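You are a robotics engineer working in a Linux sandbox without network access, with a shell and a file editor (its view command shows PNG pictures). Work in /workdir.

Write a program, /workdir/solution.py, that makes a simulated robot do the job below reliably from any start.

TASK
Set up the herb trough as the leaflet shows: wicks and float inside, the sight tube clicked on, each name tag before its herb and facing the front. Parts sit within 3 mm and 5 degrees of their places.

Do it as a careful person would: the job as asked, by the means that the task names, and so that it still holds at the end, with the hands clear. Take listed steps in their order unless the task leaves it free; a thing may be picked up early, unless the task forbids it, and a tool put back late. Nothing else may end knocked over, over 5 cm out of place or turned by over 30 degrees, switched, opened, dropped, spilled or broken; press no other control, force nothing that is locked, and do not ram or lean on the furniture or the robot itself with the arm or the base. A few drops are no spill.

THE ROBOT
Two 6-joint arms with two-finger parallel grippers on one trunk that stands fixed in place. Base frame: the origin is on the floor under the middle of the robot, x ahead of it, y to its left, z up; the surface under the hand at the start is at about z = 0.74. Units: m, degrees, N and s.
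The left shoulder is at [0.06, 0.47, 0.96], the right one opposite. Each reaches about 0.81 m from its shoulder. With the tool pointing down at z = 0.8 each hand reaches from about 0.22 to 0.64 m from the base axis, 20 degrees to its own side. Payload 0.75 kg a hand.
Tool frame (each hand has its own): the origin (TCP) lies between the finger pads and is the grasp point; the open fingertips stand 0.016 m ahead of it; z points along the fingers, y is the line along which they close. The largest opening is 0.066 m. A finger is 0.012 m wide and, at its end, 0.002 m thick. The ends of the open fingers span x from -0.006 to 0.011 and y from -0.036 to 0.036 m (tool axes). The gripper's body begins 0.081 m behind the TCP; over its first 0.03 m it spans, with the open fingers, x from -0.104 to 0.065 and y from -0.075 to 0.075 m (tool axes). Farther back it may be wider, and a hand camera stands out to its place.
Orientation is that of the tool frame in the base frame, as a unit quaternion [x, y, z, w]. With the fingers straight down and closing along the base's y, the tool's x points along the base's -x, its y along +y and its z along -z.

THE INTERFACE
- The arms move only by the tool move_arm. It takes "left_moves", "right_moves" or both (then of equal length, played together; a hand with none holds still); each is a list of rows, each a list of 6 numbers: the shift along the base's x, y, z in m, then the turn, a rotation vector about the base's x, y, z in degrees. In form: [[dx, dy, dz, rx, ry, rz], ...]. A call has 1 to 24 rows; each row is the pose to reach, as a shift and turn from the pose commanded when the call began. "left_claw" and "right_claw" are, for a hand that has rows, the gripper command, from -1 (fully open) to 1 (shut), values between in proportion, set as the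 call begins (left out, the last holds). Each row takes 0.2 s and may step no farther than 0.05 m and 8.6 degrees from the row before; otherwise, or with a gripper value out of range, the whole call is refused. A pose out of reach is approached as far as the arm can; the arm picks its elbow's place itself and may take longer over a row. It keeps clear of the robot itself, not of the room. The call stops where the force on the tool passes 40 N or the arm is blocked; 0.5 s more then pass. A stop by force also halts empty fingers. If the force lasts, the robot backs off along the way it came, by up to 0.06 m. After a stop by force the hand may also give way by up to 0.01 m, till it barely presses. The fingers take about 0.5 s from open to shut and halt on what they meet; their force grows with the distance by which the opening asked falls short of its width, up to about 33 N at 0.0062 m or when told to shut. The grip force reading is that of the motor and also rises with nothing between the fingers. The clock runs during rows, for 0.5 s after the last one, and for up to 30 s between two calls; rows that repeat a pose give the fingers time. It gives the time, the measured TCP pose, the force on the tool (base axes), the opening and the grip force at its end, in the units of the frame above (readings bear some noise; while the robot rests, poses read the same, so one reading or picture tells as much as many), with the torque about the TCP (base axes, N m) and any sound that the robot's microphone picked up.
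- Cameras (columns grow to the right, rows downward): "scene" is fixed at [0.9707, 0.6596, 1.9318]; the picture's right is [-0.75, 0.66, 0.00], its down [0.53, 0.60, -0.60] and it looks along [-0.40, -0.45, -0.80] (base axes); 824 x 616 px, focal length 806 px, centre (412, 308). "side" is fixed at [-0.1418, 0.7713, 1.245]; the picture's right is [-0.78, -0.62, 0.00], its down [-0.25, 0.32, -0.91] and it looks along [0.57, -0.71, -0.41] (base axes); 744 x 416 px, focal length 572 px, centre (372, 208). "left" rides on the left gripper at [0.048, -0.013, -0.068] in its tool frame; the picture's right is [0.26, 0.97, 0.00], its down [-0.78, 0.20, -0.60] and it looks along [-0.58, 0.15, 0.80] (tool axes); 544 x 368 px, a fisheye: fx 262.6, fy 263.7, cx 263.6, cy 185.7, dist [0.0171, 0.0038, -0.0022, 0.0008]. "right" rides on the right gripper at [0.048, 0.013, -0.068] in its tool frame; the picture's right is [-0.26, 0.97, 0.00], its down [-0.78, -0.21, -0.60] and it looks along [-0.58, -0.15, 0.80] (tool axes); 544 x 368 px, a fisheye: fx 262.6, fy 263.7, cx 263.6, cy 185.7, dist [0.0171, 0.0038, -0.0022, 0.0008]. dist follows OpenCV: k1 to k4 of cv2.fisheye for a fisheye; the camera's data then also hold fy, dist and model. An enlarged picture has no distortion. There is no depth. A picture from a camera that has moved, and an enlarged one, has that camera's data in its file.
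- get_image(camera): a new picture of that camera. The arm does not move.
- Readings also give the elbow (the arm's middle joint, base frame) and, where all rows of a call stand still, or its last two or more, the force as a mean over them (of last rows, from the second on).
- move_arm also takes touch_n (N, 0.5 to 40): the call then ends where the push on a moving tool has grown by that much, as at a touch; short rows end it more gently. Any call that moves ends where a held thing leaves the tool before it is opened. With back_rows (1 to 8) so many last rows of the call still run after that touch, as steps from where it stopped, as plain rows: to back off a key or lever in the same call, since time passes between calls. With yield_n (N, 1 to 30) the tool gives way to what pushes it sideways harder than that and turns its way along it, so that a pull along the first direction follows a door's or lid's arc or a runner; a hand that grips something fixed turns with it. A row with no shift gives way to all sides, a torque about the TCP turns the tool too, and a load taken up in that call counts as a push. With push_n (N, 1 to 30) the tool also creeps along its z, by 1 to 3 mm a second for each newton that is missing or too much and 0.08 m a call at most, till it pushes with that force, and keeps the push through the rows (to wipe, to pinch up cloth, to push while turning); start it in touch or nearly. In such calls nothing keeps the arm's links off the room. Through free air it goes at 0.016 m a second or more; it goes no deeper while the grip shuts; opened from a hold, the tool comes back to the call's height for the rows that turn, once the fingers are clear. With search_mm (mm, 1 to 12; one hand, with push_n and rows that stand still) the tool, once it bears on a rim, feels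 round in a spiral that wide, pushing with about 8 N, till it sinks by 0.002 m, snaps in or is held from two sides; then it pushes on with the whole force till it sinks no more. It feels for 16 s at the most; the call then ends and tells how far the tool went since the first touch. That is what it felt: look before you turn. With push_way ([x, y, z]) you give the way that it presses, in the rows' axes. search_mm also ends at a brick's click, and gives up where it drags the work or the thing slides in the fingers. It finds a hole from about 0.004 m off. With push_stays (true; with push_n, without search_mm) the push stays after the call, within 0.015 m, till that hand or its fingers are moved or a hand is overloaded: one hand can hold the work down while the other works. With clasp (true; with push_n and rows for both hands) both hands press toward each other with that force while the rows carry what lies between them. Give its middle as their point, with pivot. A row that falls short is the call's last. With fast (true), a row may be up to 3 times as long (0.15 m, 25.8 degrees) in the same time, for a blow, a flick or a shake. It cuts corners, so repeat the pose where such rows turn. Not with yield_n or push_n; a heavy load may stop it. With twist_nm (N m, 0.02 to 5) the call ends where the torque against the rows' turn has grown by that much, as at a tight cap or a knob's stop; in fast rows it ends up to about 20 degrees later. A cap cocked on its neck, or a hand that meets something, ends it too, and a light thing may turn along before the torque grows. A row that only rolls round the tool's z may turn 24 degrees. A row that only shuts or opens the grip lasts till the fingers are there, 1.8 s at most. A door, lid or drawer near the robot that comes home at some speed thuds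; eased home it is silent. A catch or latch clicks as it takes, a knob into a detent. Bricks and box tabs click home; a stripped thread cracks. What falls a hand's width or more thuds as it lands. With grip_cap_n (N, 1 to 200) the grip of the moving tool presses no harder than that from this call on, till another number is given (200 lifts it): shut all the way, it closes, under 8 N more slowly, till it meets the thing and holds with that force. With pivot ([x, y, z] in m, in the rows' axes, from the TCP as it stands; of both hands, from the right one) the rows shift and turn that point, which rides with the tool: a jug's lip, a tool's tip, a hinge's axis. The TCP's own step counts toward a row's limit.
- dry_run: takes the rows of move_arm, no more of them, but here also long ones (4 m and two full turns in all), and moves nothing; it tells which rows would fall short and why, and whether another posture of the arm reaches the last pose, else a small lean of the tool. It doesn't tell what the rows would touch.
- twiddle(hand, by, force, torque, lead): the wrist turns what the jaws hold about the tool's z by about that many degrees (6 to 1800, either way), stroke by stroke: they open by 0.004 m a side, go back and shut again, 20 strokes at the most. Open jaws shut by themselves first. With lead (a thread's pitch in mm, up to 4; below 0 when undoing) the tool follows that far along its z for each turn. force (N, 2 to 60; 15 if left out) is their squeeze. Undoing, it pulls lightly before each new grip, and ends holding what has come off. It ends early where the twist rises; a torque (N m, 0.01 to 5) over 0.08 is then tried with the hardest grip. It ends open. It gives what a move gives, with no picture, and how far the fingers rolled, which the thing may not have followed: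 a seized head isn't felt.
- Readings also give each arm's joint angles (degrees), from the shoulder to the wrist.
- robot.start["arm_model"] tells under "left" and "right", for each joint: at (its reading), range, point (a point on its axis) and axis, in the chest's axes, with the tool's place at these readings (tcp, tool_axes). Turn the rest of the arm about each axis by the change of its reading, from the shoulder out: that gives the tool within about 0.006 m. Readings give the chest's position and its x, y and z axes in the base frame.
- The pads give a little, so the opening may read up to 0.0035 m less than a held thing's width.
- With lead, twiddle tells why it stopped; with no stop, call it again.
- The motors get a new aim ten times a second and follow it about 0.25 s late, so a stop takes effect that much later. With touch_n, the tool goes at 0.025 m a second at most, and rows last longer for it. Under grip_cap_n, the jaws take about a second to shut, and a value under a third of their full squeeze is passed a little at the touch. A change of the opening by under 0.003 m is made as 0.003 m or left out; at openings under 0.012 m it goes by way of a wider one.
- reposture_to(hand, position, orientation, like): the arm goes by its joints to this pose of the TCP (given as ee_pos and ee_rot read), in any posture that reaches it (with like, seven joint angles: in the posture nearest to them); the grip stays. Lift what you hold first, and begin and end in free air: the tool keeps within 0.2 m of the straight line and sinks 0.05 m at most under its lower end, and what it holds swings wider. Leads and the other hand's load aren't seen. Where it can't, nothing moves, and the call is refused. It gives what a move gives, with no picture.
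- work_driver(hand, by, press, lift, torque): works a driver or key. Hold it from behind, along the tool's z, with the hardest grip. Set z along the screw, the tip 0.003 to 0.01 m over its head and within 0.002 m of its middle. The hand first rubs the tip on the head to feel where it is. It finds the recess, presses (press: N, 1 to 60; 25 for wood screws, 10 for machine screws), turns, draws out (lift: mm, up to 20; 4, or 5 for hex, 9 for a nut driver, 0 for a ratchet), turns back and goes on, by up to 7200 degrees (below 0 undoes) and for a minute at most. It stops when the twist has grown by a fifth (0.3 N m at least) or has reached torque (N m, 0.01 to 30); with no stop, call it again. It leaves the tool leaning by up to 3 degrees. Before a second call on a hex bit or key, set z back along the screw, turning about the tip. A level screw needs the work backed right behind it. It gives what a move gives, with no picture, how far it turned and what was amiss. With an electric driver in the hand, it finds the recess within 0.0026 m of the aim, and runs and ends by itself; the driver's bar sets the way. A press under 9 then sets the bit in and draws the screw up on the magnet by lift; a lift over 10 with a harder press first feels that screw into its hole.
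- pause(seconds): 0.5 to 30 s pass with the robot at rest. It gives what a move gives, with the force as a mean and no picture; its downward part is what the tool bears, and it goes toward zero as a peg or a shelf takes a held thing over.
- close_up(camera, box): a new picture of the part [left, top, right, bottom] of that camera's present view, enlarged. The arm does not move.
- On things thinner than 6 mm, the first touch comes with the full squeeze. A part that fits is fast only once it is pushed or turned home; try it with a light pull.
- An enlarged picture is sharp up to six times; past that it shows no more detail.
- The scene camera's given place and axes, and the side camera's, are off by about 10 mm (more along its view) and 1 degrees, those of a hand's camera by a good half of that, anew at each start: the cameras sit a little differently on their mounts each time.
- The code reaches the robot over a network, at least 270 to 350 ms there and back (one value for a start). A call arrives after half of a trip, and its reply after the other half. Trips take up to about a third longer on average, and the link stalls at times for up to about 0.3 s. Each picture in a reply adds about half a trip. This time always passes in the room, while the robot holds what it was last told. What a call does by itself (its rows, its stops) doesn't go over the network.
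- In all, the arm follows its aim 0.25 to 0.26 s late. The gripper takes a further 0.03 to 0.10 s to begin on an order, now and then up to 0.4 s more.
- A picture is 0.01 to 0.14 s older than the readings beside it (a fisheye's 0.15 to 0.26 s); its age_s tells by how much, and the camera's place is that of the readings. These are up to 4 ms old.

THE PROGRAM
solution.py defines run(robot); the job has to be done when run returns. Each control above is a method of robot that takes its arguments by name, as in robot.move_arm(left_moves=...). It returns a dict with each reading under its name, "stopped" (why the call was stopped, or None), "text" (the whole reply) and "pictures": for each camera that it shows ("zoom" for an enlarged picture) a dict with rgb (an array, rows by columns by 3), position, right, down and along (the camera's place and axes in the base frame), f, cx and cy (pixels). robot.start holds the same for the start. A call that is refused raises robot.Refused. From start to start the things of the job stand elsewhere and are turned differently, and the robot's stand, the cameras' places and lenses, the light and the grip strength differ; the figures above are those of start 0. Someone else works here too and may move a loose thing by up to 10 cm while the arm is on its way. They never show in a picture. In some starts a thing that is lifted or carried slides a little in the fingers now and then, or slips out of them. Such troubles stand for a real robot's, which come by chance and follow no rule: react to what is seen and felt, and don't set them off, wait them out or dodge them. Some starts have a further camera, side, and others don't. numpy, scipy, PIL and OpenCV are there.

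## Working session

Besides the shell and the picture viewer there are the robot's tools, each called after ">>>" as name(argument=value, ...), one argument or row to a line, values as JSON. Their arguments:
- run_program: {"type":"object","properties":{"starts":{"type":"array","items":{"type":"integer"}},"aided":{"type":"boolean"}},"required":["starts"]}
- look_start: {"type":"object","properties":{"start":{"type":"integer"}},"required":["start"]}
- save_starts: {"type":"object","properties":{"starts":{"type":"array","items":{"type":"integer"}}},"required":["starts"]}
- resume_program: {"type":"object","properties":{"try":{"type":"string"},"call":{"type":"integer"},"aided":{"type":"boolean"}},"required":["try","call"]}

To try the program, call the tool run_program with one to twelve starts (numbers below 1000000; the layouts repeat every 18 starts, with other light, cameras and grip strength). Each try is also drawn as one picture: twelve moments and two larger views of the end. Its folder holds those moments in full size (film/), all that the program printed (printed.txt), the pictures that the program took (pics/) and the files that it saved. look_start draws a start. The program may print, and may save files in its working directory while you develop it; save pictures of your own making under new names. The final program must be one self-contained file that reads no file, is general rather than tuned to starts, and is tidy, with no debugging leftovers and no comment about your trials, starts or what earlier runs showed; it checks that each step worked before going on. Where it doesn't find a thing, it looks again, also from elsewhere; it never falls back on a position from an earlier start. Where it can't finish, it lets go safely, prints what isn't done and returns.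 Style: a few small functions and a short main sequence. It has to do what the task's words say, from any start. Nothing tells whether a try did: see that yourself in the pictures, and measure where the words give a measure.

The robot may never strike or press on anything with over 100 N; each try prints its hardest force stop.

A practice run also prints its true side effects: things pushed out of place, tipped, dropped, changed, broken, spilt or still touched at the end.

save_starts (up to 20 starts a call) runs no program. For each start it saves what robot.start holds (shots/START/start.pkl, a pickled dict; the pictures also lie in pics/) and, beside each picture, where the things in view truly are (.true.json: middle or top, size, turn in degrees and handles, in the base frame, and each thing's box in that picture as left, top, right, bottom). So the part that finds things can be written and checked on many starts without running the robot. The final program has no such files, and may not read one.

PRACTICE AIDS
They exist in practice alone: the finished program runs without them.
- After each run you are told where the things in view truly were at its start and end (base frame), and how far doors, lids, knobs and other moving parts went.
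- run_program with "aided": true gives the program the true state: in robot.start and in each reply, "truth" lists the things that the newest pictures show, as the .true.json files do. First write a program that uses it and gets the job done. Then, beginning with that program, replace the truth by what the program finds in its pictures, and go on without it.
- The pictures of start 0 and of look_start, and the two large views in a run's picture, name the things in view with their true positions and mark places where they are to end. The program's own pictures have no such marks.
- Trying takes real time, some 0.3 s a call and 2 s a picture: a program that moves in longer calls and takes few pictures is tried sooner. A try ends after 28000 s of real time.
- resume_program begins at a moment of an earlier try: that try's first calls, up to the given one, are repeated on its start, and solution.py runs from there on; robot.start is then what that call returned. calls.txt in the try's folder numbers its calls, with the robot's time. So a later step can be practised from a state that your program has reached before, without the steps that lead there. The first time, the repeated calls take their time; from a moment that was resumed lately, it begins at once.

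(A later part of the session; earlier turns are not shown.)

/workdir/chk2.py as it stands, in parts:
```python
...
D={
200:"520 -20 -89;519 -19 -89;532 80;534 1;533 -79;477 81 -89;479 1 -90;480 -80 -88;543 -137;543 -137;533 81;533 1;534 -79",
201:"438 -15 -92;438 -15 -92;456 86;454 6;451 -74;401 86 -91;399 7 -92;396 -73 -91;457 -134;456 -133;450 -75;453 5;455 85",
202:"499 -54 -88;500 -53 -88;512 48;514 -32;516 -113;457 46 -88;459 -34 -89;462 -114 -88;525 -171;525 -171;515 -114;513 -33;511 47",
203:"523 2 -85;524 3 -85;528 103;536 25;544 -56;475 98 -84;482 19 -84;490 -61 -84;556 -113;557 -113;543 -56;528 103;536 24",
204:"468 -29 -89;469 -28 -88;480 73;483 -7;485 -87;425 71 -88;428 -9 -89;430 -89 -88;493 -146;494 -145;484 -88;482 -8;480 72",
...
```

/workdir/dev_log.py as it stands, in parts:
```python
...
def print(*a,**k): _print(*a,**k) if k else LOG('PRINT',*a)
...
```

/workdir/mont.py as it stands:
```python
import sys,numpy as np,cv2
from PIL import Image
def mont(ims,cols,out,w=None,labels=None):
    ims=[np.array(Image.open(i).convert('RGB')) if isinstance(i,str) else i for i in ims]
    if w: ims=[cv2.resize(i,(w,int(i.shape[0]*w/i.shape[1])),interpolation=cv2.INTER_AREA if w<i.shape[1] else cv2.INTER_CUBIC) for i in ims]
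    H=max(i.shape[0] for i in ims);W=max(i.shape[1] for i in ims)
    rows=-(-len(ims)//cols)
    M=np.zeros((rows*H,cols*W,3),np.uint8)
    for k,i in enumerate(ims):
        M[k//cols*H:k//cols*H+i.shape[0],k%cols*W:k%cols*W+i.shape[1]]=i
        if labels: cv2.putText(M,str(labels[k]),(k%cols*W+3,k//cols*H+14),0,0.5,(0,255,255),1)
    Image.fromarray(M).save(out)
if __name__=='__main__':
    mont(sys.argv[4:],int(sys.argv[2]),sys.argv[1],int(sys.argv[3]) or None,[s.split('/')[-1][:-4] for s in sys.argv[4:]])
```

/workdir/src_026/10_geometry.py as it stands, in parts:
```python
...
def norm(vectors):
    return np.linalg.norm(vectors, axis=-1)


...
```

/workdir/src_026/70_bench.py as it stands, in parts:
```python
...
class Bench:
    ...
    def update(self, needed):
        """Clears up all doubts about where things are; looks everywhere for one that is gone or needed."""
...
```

```bash
cd /workdir && python3 - <<'E'
s=open('chk2.py').read()
a=s.index('D={');b=s.index('P=[')
new='''D={
212:"490 -98 -95;488 -98 -95;510 2;503 -78;497 -158;456 5 -94;450 -74 -94;444 -154 -93;502 -218;501 -217;511 1",
213:"436 -9 -90;437 -9 -90;451 91;451 12;451 -68;397 91 -90;397 12 -90;396 -69 -90;458 -126;459 -127;450 91;450 -68;450 12",
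214:"511 -76 -92;512 -76 -92;530 24;527 -56;524 -136;476 26 -92;473 -54 -92;470 -133 -92;529 -195;529 -194;526 -56;523 -136;529 24",
215:"532 -10 -96;531 -10 -96;557 88;548 8;540 -70;502 93 -96;494 13 -96;485 -65 -96;541 -130;540 -130;557 88;539 -71;548 9",
216:"494 -8 -86;494 -7 -86;501 94;508 15;513 -66;447 90 -86;453 10 -86;458 -70 -85;524 -124;524 -124;512 -67;507 13;501 93",
217:"444 -28 -88;445 -26 -88;456 75;460 -5;462 -86;402 72 -88;405 -8 -88;408 -88 -87;471 -145;471 -144;459 -6;456 74;461 -87",
218:"518 -23 -89;517 -22 -89;529 78;532 -2;532 -82;475 77 -90;476 -2 -89;477 -83 -89;541 -140;540 -140;530 77;532 -3;532 -82",
219:"437 -14 -92;437 -13 -92;455 87;453 5;450 -74;400 87 -92;398 8 -92;395 -73 -91;455 -132;456 -132;449 -74;452 5;454 86",
220:"500 -54 -88;500 -54 -88;511 47;514 -33;517 -113;457 44 -88;459 -36 -88;463 -115 -88;526 -171;527 -171;516 -114;513 -34;511 46",
221:"524 6 -83;523 6 -83;527 107;535 28;544 -53;471 100 -83;481 21 -84;490 -58 -83;560 -109;559 -108;545 -53;527 107;536 27",
222:"465 -26 -88;465 -25 -88;476 75;479 -4;482 -84;422 74 -88;425 -6 -88;427 -87 -87;492 -142;491 -142;482 -85;479 -5;476 74",
223:"487 -60 -89;488 -59 -89;501 42;502 -39;503 -118;446 40 -89;448 -39 -89;449 -120 -89;511 -177;512 -177;502 -119;500 41;501 -39"}
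'''
exec(s[:a]+new+s[b:])
E
python3 mont.py v/e1.png 4 380 $(for s in $(seq 212 223); do ls runs/027_start$s/pics/*.png | tail -2 | head -1; done); python3 mont.py v/e3.png 10 170 $(ls runs/027_start212/pics/*.png | tail -100 | head -80)
```

```text
212 max off 3.6 mm max yaw 2
213 max off 1.4 mm max yaw 0
214 max off 1.9 mm max yaw 0
215 max off 1.6 mm max yaw 0
216 max off 2.2 mm max yaw 1
217 max off 3.3 mm max yaw 1
218 max off 2.4 mm max yaw 1
219 max off 1.6 mm max yaw 1
220 max off 1.0 mm max yaw 0
221 max off 2.1 mm max yaw 1
222 max off 1.6 mm max yaw 1
223 max off 2.2 mm max yaw 0
```

View /workdir/v/e1.png

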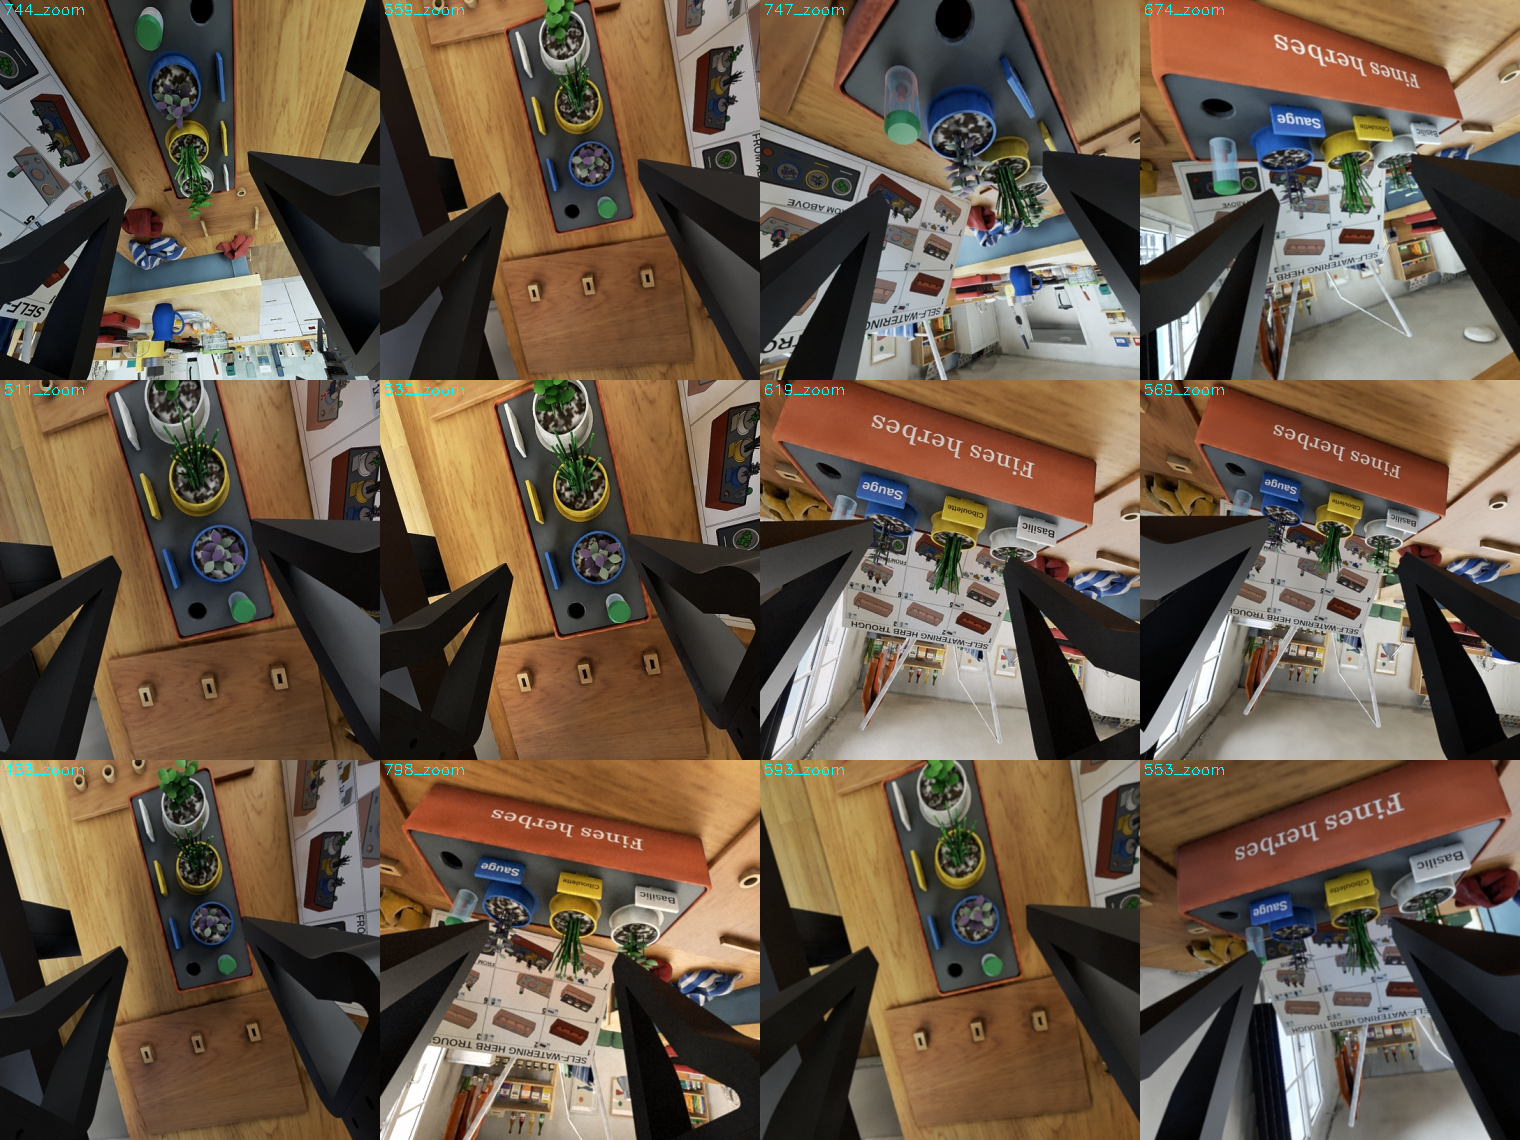

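View /workdir/v/e3.png

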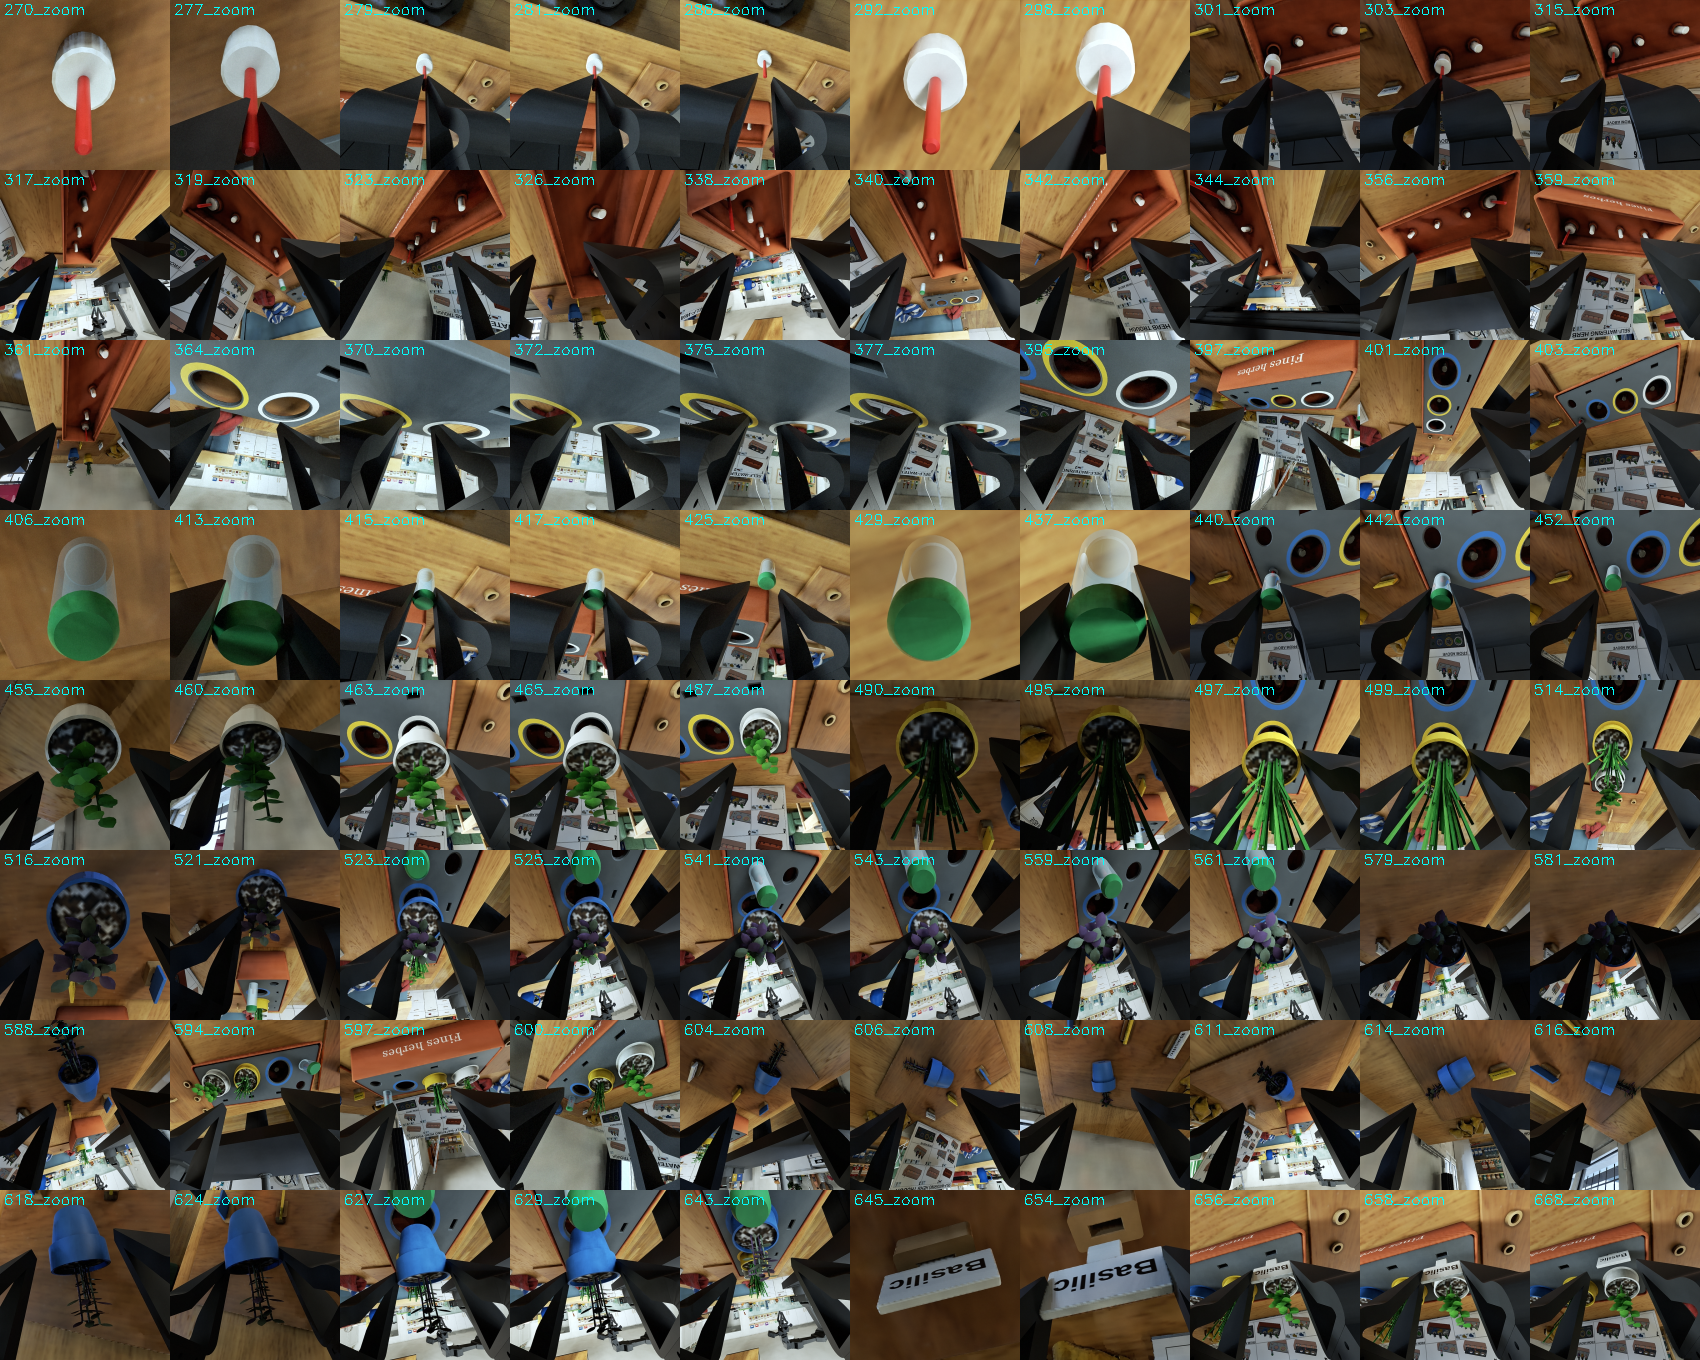

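View /workdir/runs/027_start212/film.png

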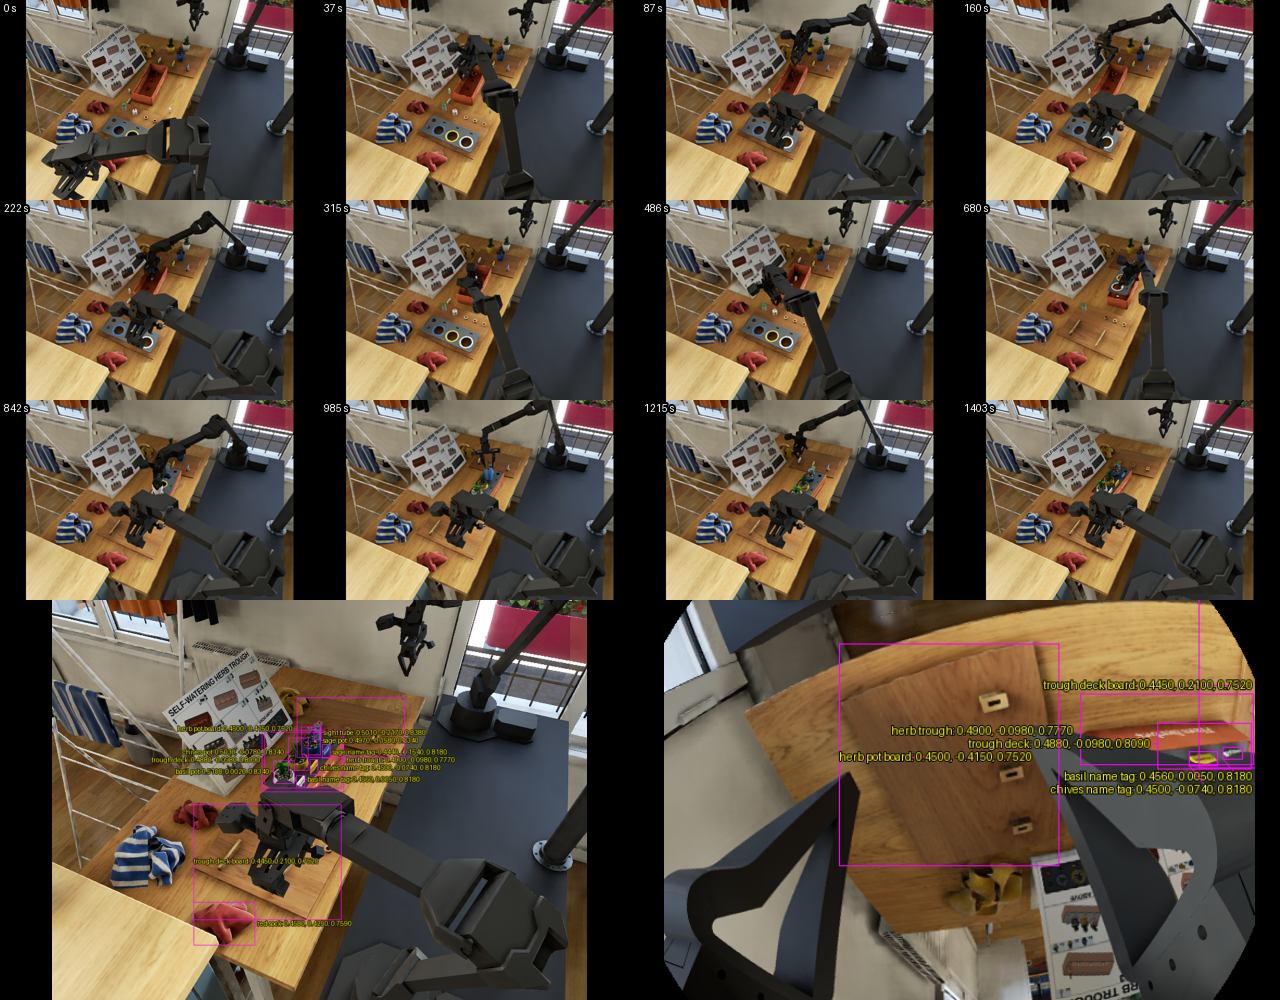

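```bash
cd /workdir && cat > chk3.py <<'E'
import numpy as np
s=open('chk2.py').read();exec(s[:s.index('P=[')])
D.update({
212:"490 -98 -95;488 -98 -95;510 2;503 -78;497 -158;456 5 -94;450 -74 -94;444 -154 -93;502 -218;501 -217;511 1",
213:"436 -9 -90;437 -9 -90;451 91;451 12;451 -68;397 91 -90;397 12 -90;396 -69 -90;458 -126;459 -127;450 91;450 -68;450 12",
214:"511 -76 -92;512 -76 -92;530 24;527 -56;524 -136;476 26 -92;473 -54 -92;470 -133 -92;529 -195;529 -194;526 -56;523 -136;529 24",
215:"532 -10 -96;531 -10 -96;557 88;548 8;540 -70;502 93 -96;494 13 -96;485 -65 -96;541 -130;540 -130;557 88;539 -71;548 9",
216:"494 -8 -86;494 -7 -86;501 94;508 15;513 -66;447 90 -86;453 10 -86;458 -70 -85;524 -124;524 -124;512 -67;507 13;501 93",
217:"444 -28 -88;445 -26 -88;456 75;460 -5;462 -86;402 72 -88;405 -8 -88;408 -88 -87;471 -145;471 -144;459 -6;456 74;461 -87",
218:"518 -23 -89;517 -22 -89;529 78;532 -2;532 -82;475 77 -90;476 -2 -89;477 -83 -89;541 -140;540 -140;530 77;532 -3;532 -82",
219:"437 -14 -92;437 -13 -92;455 87;453 5;450 -74;400 87 -92;398 8 -92;395 -73 -91;455 -132;456 -132;449 -74;452 5;454 86",
220:"500 -54 -88;500 -54 -88;511 47;514 -33;517 -113;457 44 -88;459 -36 -88;463 -115 -88;526 -171;527 -171;516 -114;513 -34;511 46",
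221:"524 6 -83;523 6 -83;527 107;535 28;544 -53;471 100 -83;481 21 -84;490 -58 -83;560 -109;559 -108;545 -53;527 107;536 27",
222:"465 -26 -88;465 -25 -88;476 75;479 -4;482 -84;422 74 -88;425 -6 -88;427 -87 -87;492 -142;491 -142;482 -85;479 -5;476 74",
223:"487 -60 -89;488 -59 -89;501 42;502 -39;503 -118;446 40 -89;448 -39 -89;449 -120 -89;511 -177;512 -177;502 -119;500 41;501 -39"})
P=[(-100,14.5),(-20,14.5),(60,14.5)];T=[(x,-40) for x,_ in P];G=[(118,22)]
want=[[(0,0)],*[[p] for p in P],*[[t] for t in T],G,G,P,P,P];names='deck pot pot pot tag tag tag float tube wick wick wick'.split()
E={};ED={}
def loc(p,h,w):
    a=np.radians(h[2]);R=np.array([[np.cos(a),-np.sin(a)],[np.sin(a),np.cos(a)]]);e=(np.array(p[:2])-h[:2])@R-w;return e[np.linalg.norm(e,axis=1).argmin()]
for s,t in D.items():
    r=[list(map(float,e.split())) for e in t.split(';')];own=[]
    for n,p,w in zip(names,r[1:],want):
        e=loc(p,r[0],w);E.setdefault(n,[]).append(e)
        if s in(212,217) and np.linalg.norm(e)>2.5: print('  ',s,n,'vs trough',e.round(1))
        if n in('pot','tag','tube'): e=loc(p,r[1],w);ED.setdefault(n,[]).append(e)
        own.append(np.linalg.norm(e))
    print(s,'vs own seat %.1f'%max(own),end='; ')
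print()
for n in E: print(n,'vs trough mean',np.mean(E[n],0).round(2),'sd',np.std(E[n],0).round(2),*(['vs deck',np.mean(ED[n],0).round(2),np.std(ED[n],0).round(2)] if n in ED else []))
E
python3 chk3.py; f=$(ls shots/*/pics/*.true.json | head -1); head -c 700 $f; tail -2 runs/027_start212/calls.txt runs/027_start217/calls.txt; cat tr.py
```

```text
200 vs own seat 1.7; 201 vs own seat 1.7; 202 vs own seat 1.4; 203 vs own seat 1.9; 204 vs own seat 1.4; 205 vs own seat 1.8; 206 vs own seat 1.4; 207 vs own seat 1.1; 208 vs own seat 1.3; 209 vs own seat 1.4; 210 vs own seat 1.3; 211 vs own seat 2.0;    212 pot vs trough [-1.4 -3.3]
   212 pot vs trough [-1.1 -3.3]
   212 tag vs trough [ 0.4 -2.8]
212 vs own seat 2.3; 213 vs own seat 1.1; 214 vs own seat 1.6; 215 vs own seat 1.5; 216 vs own seat 1.4;    217 pot vs trough [-2.5  1.1]
   217 pot vs trough [-2.4  2.3]
217 vs own seat 2.2; 218 vs own seat 1.7; 219 vs own seat 1.7; 220 vs own seat 1.0; 221 vs own seat 1.8; 222 vs own seat 1.5; 223 vs own seat 1.4; 
deck vs trough mean [-0.62  0.05] sd [0.57 0.94]
pot vs trough mean [-0.85  0.08] sd [0.75 1.14] vs deck [-0.23  0.04] [0.67 0.69]
tag vs trough mean [-0.55  0.06] sd [0.69 1.09] vs deck [0.03 0.03] [0.59 0.51]
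float vs trough mean [-0.21  0.16] sd [0.5  0.65]
tube vs trough mean [-0.54  0.25] sd [0.44 1.17] vs deck [0.1  0.11] [0.46 0.74]
wick vs trough mean [-0.25 -0.34] sd [0.54 0.71]
{"time_s": 0.0, "things": [{"name": "herb trough", "centre": [0.494, -0.009, 0.777], "size": [0.3, 0.124, 0.075], "yaw": -87.0, "tilt": 0, "foot_top_z": [0.74, 0.815], "box": [53, 73, 283, 199]}, {"name": "trough deck", "centre": [0.455, 0.355, 0.768], "size": [0.29, 0.114, 0.023], "yaw": 0.0, "tilt": 0, "foot_top_z": [0.757, 0.78], "box": [334, 54, 465, 218]}, {"name": "basil pot", "centre": [0.492, -0.382, 0.806], "size": [0.058, 0.058, 0.114], "yaw": -18.0, "tilt": 0, "foot_top_z": [0.749, 0.863], "box": [-37, 100, 4, 135]}, {"name": "basil name tag", "centre": [0.564, -0.259, 0.769], "size": [0.044, 0.004, 0.037], "yaw": -89.0, "tilt": 0, "foot_top_z": [0.751, 0.788]}, {"name": "wick stiimport sys
from rec import records
L=records(sys.argv[1]);last={}
for n in range(int(sys.argv[2]),min(len(L),int(sys.argv[3]))):
    for name in sys.argv[4:]:
        t=[(x['centre'],x.get('yaw'),x.get('tilt')) for x in L[n][2].get('truth') or [] if x['name'].endswith(name)]
        if t and t!=last.get(name): print(n,name,*t);last[name]=ttail: option used in invalid context -- 2
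```

```bash
cd /workdir && python3 mont.py v/e2.png 10 165 $(ls runs/027_start219/pics/*.png | tail -52 | head -30) $(ls runs/027_start212/pics/*.png | sed -n '32,71p'); python3 mont.py v/e3.png 11 150 $(ls runs/027_start214/pics/*.png | sed -n '32,130p'); md5sum solution.py runs/026_start200/solution.py runs/027_start223/solution.py; grep -n "^import\|^from\|open(\|DEBUG\|truth" solution.py
```

```text
837ce1c517b55290c77dd50e30d031e3  solution.py
837ce1c517b55290c77dd50e30d031e3  runs/026_start200/solution.py
837ce1c517b55290c77dd50e30d031e3  runs/027_start223/solution.py
5:import collections
6:import contextlib
7:import copy
8:import functools
9:import itertools
11:import cv2
12:import numpy as np
13:from scipy import ndimage
14:from scipy.spatial import ConvexHull
15:from scipy.spatial.transform import Rotation
```

View /workdir/v/e2.png

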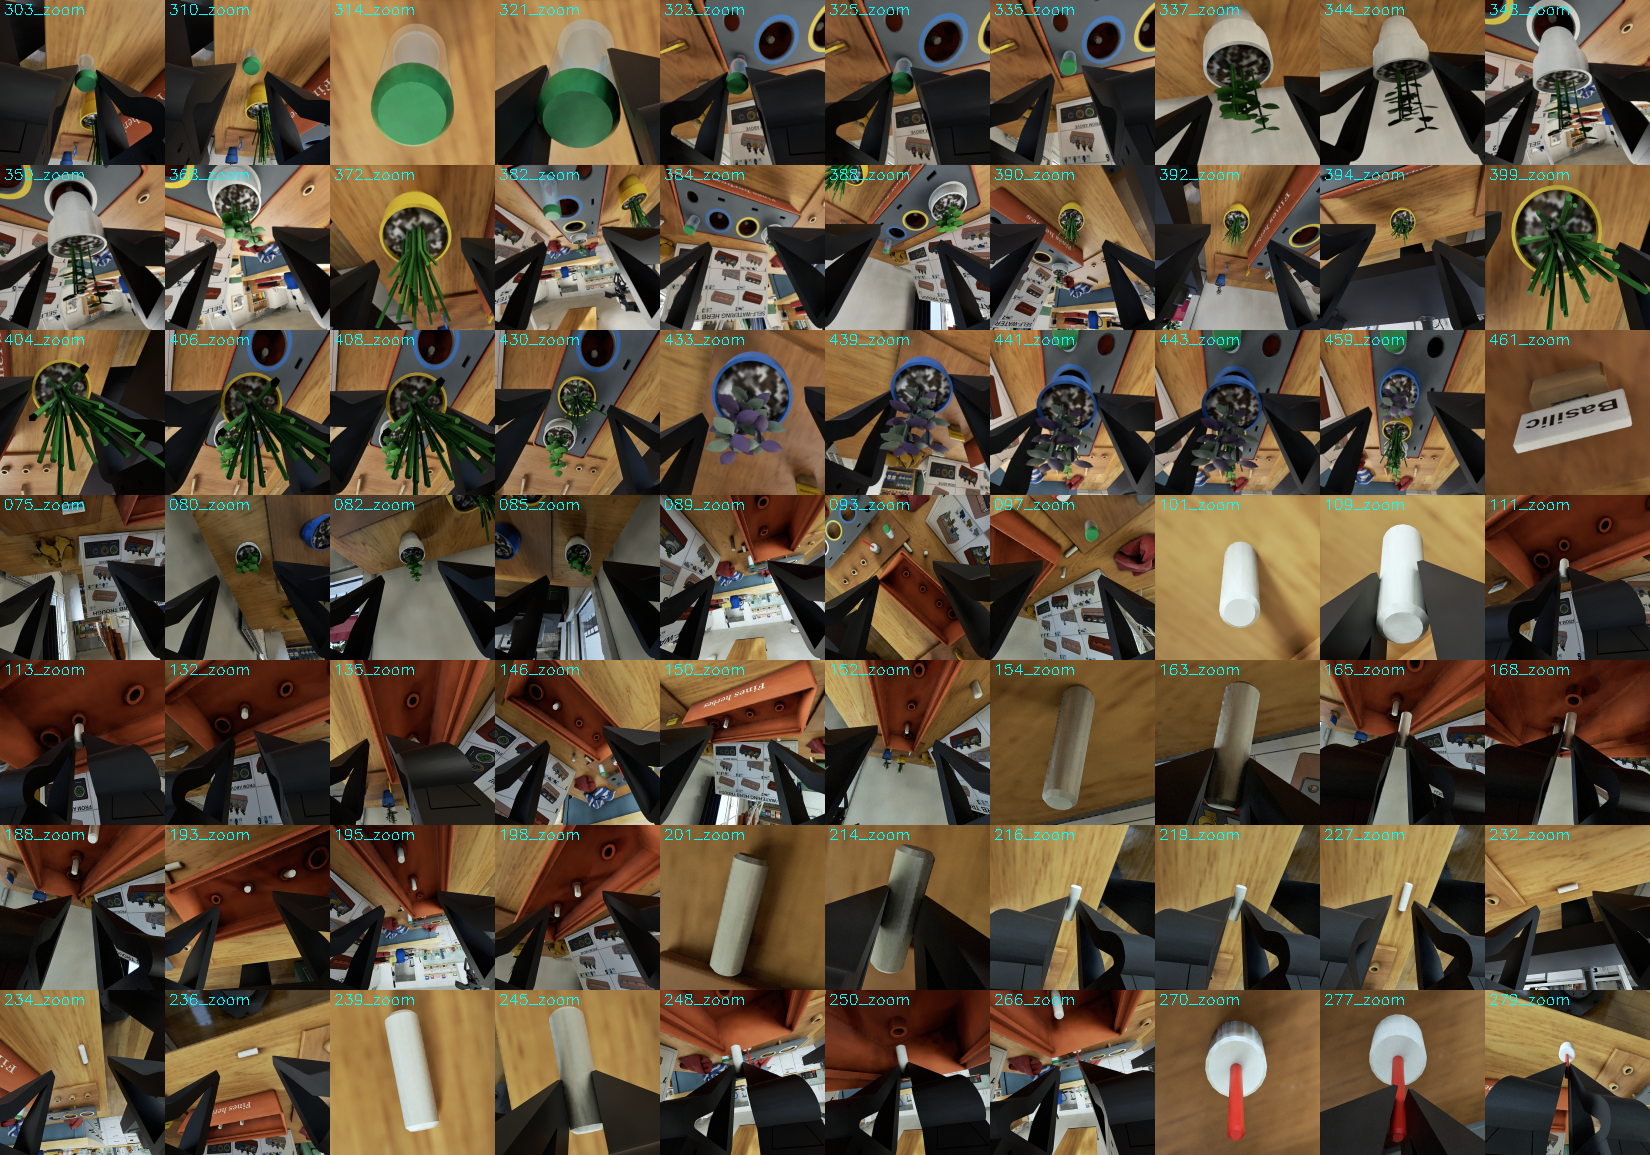

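View /workdir/v/e3.png

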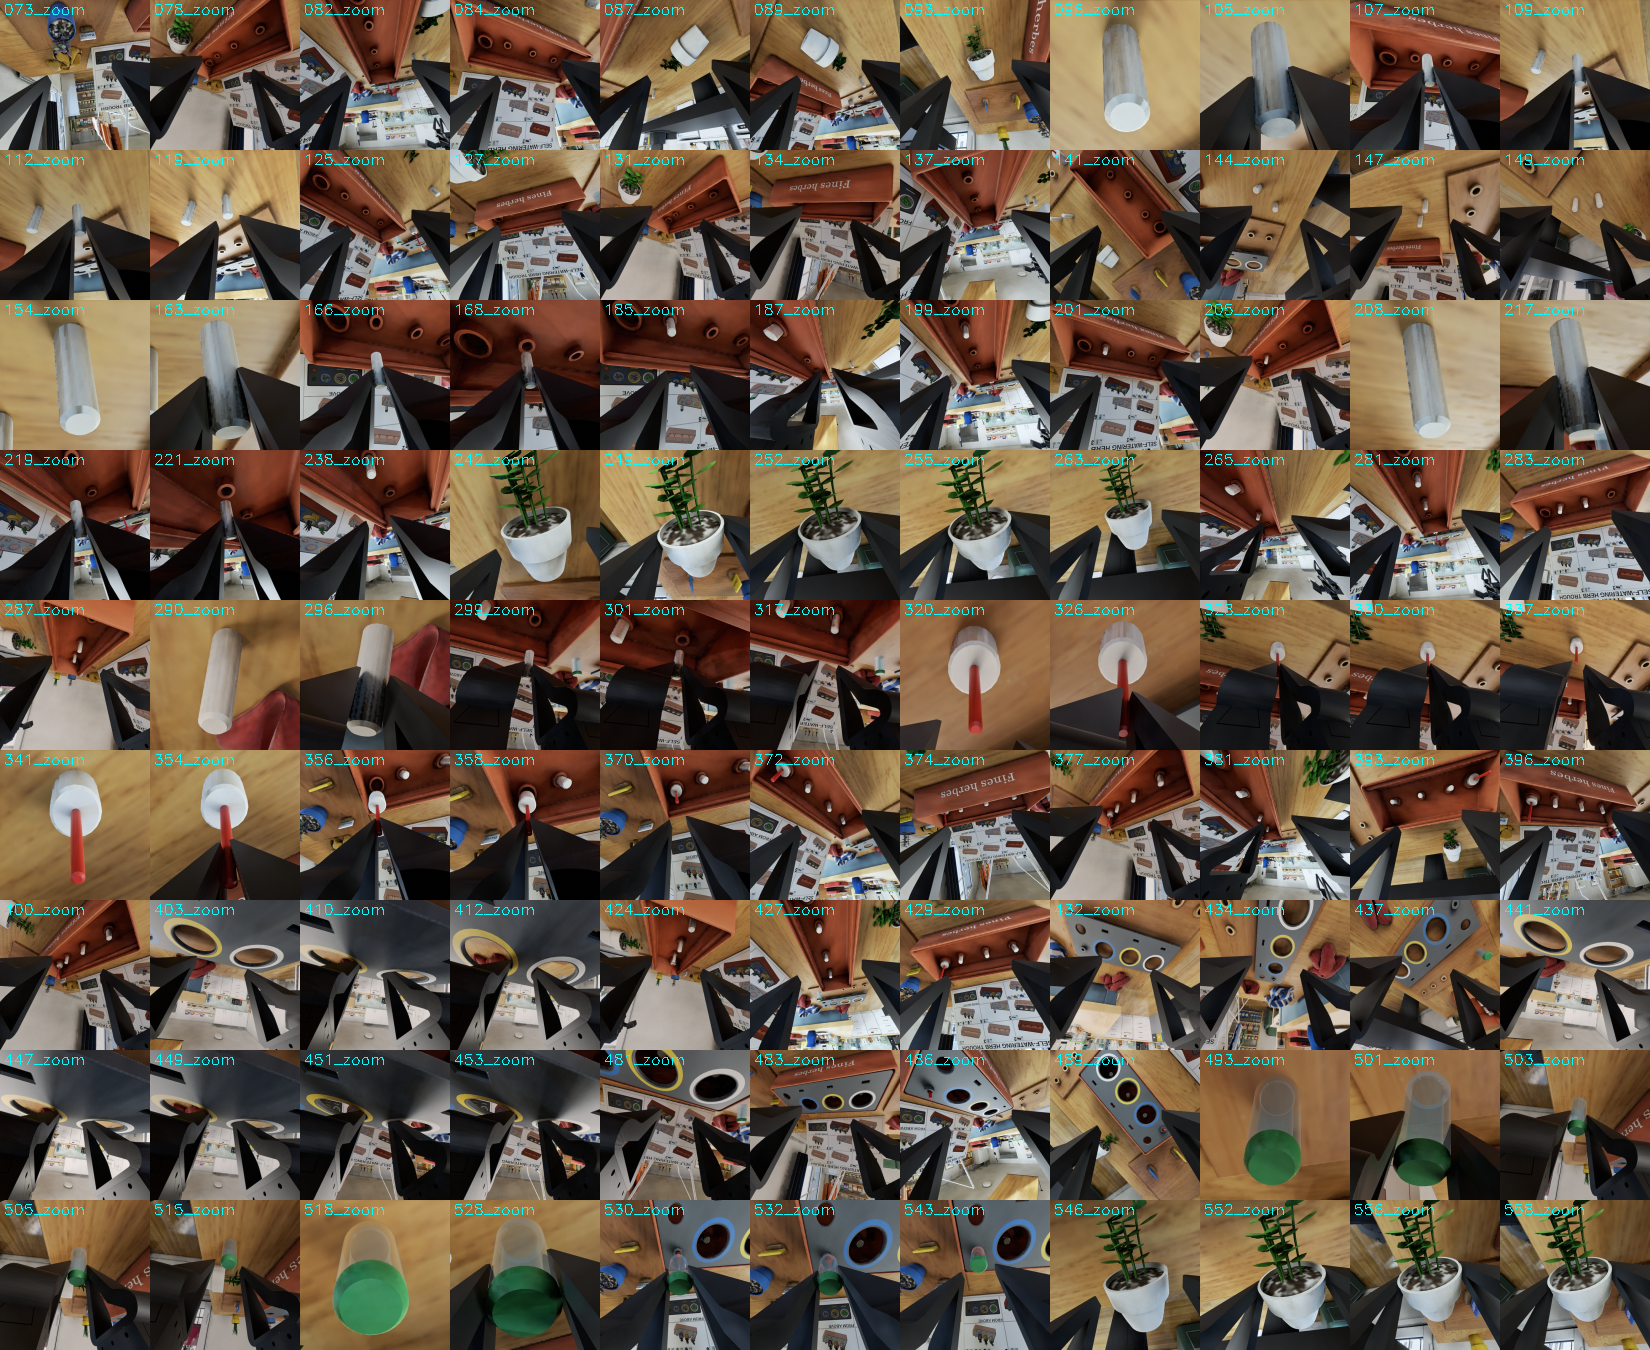

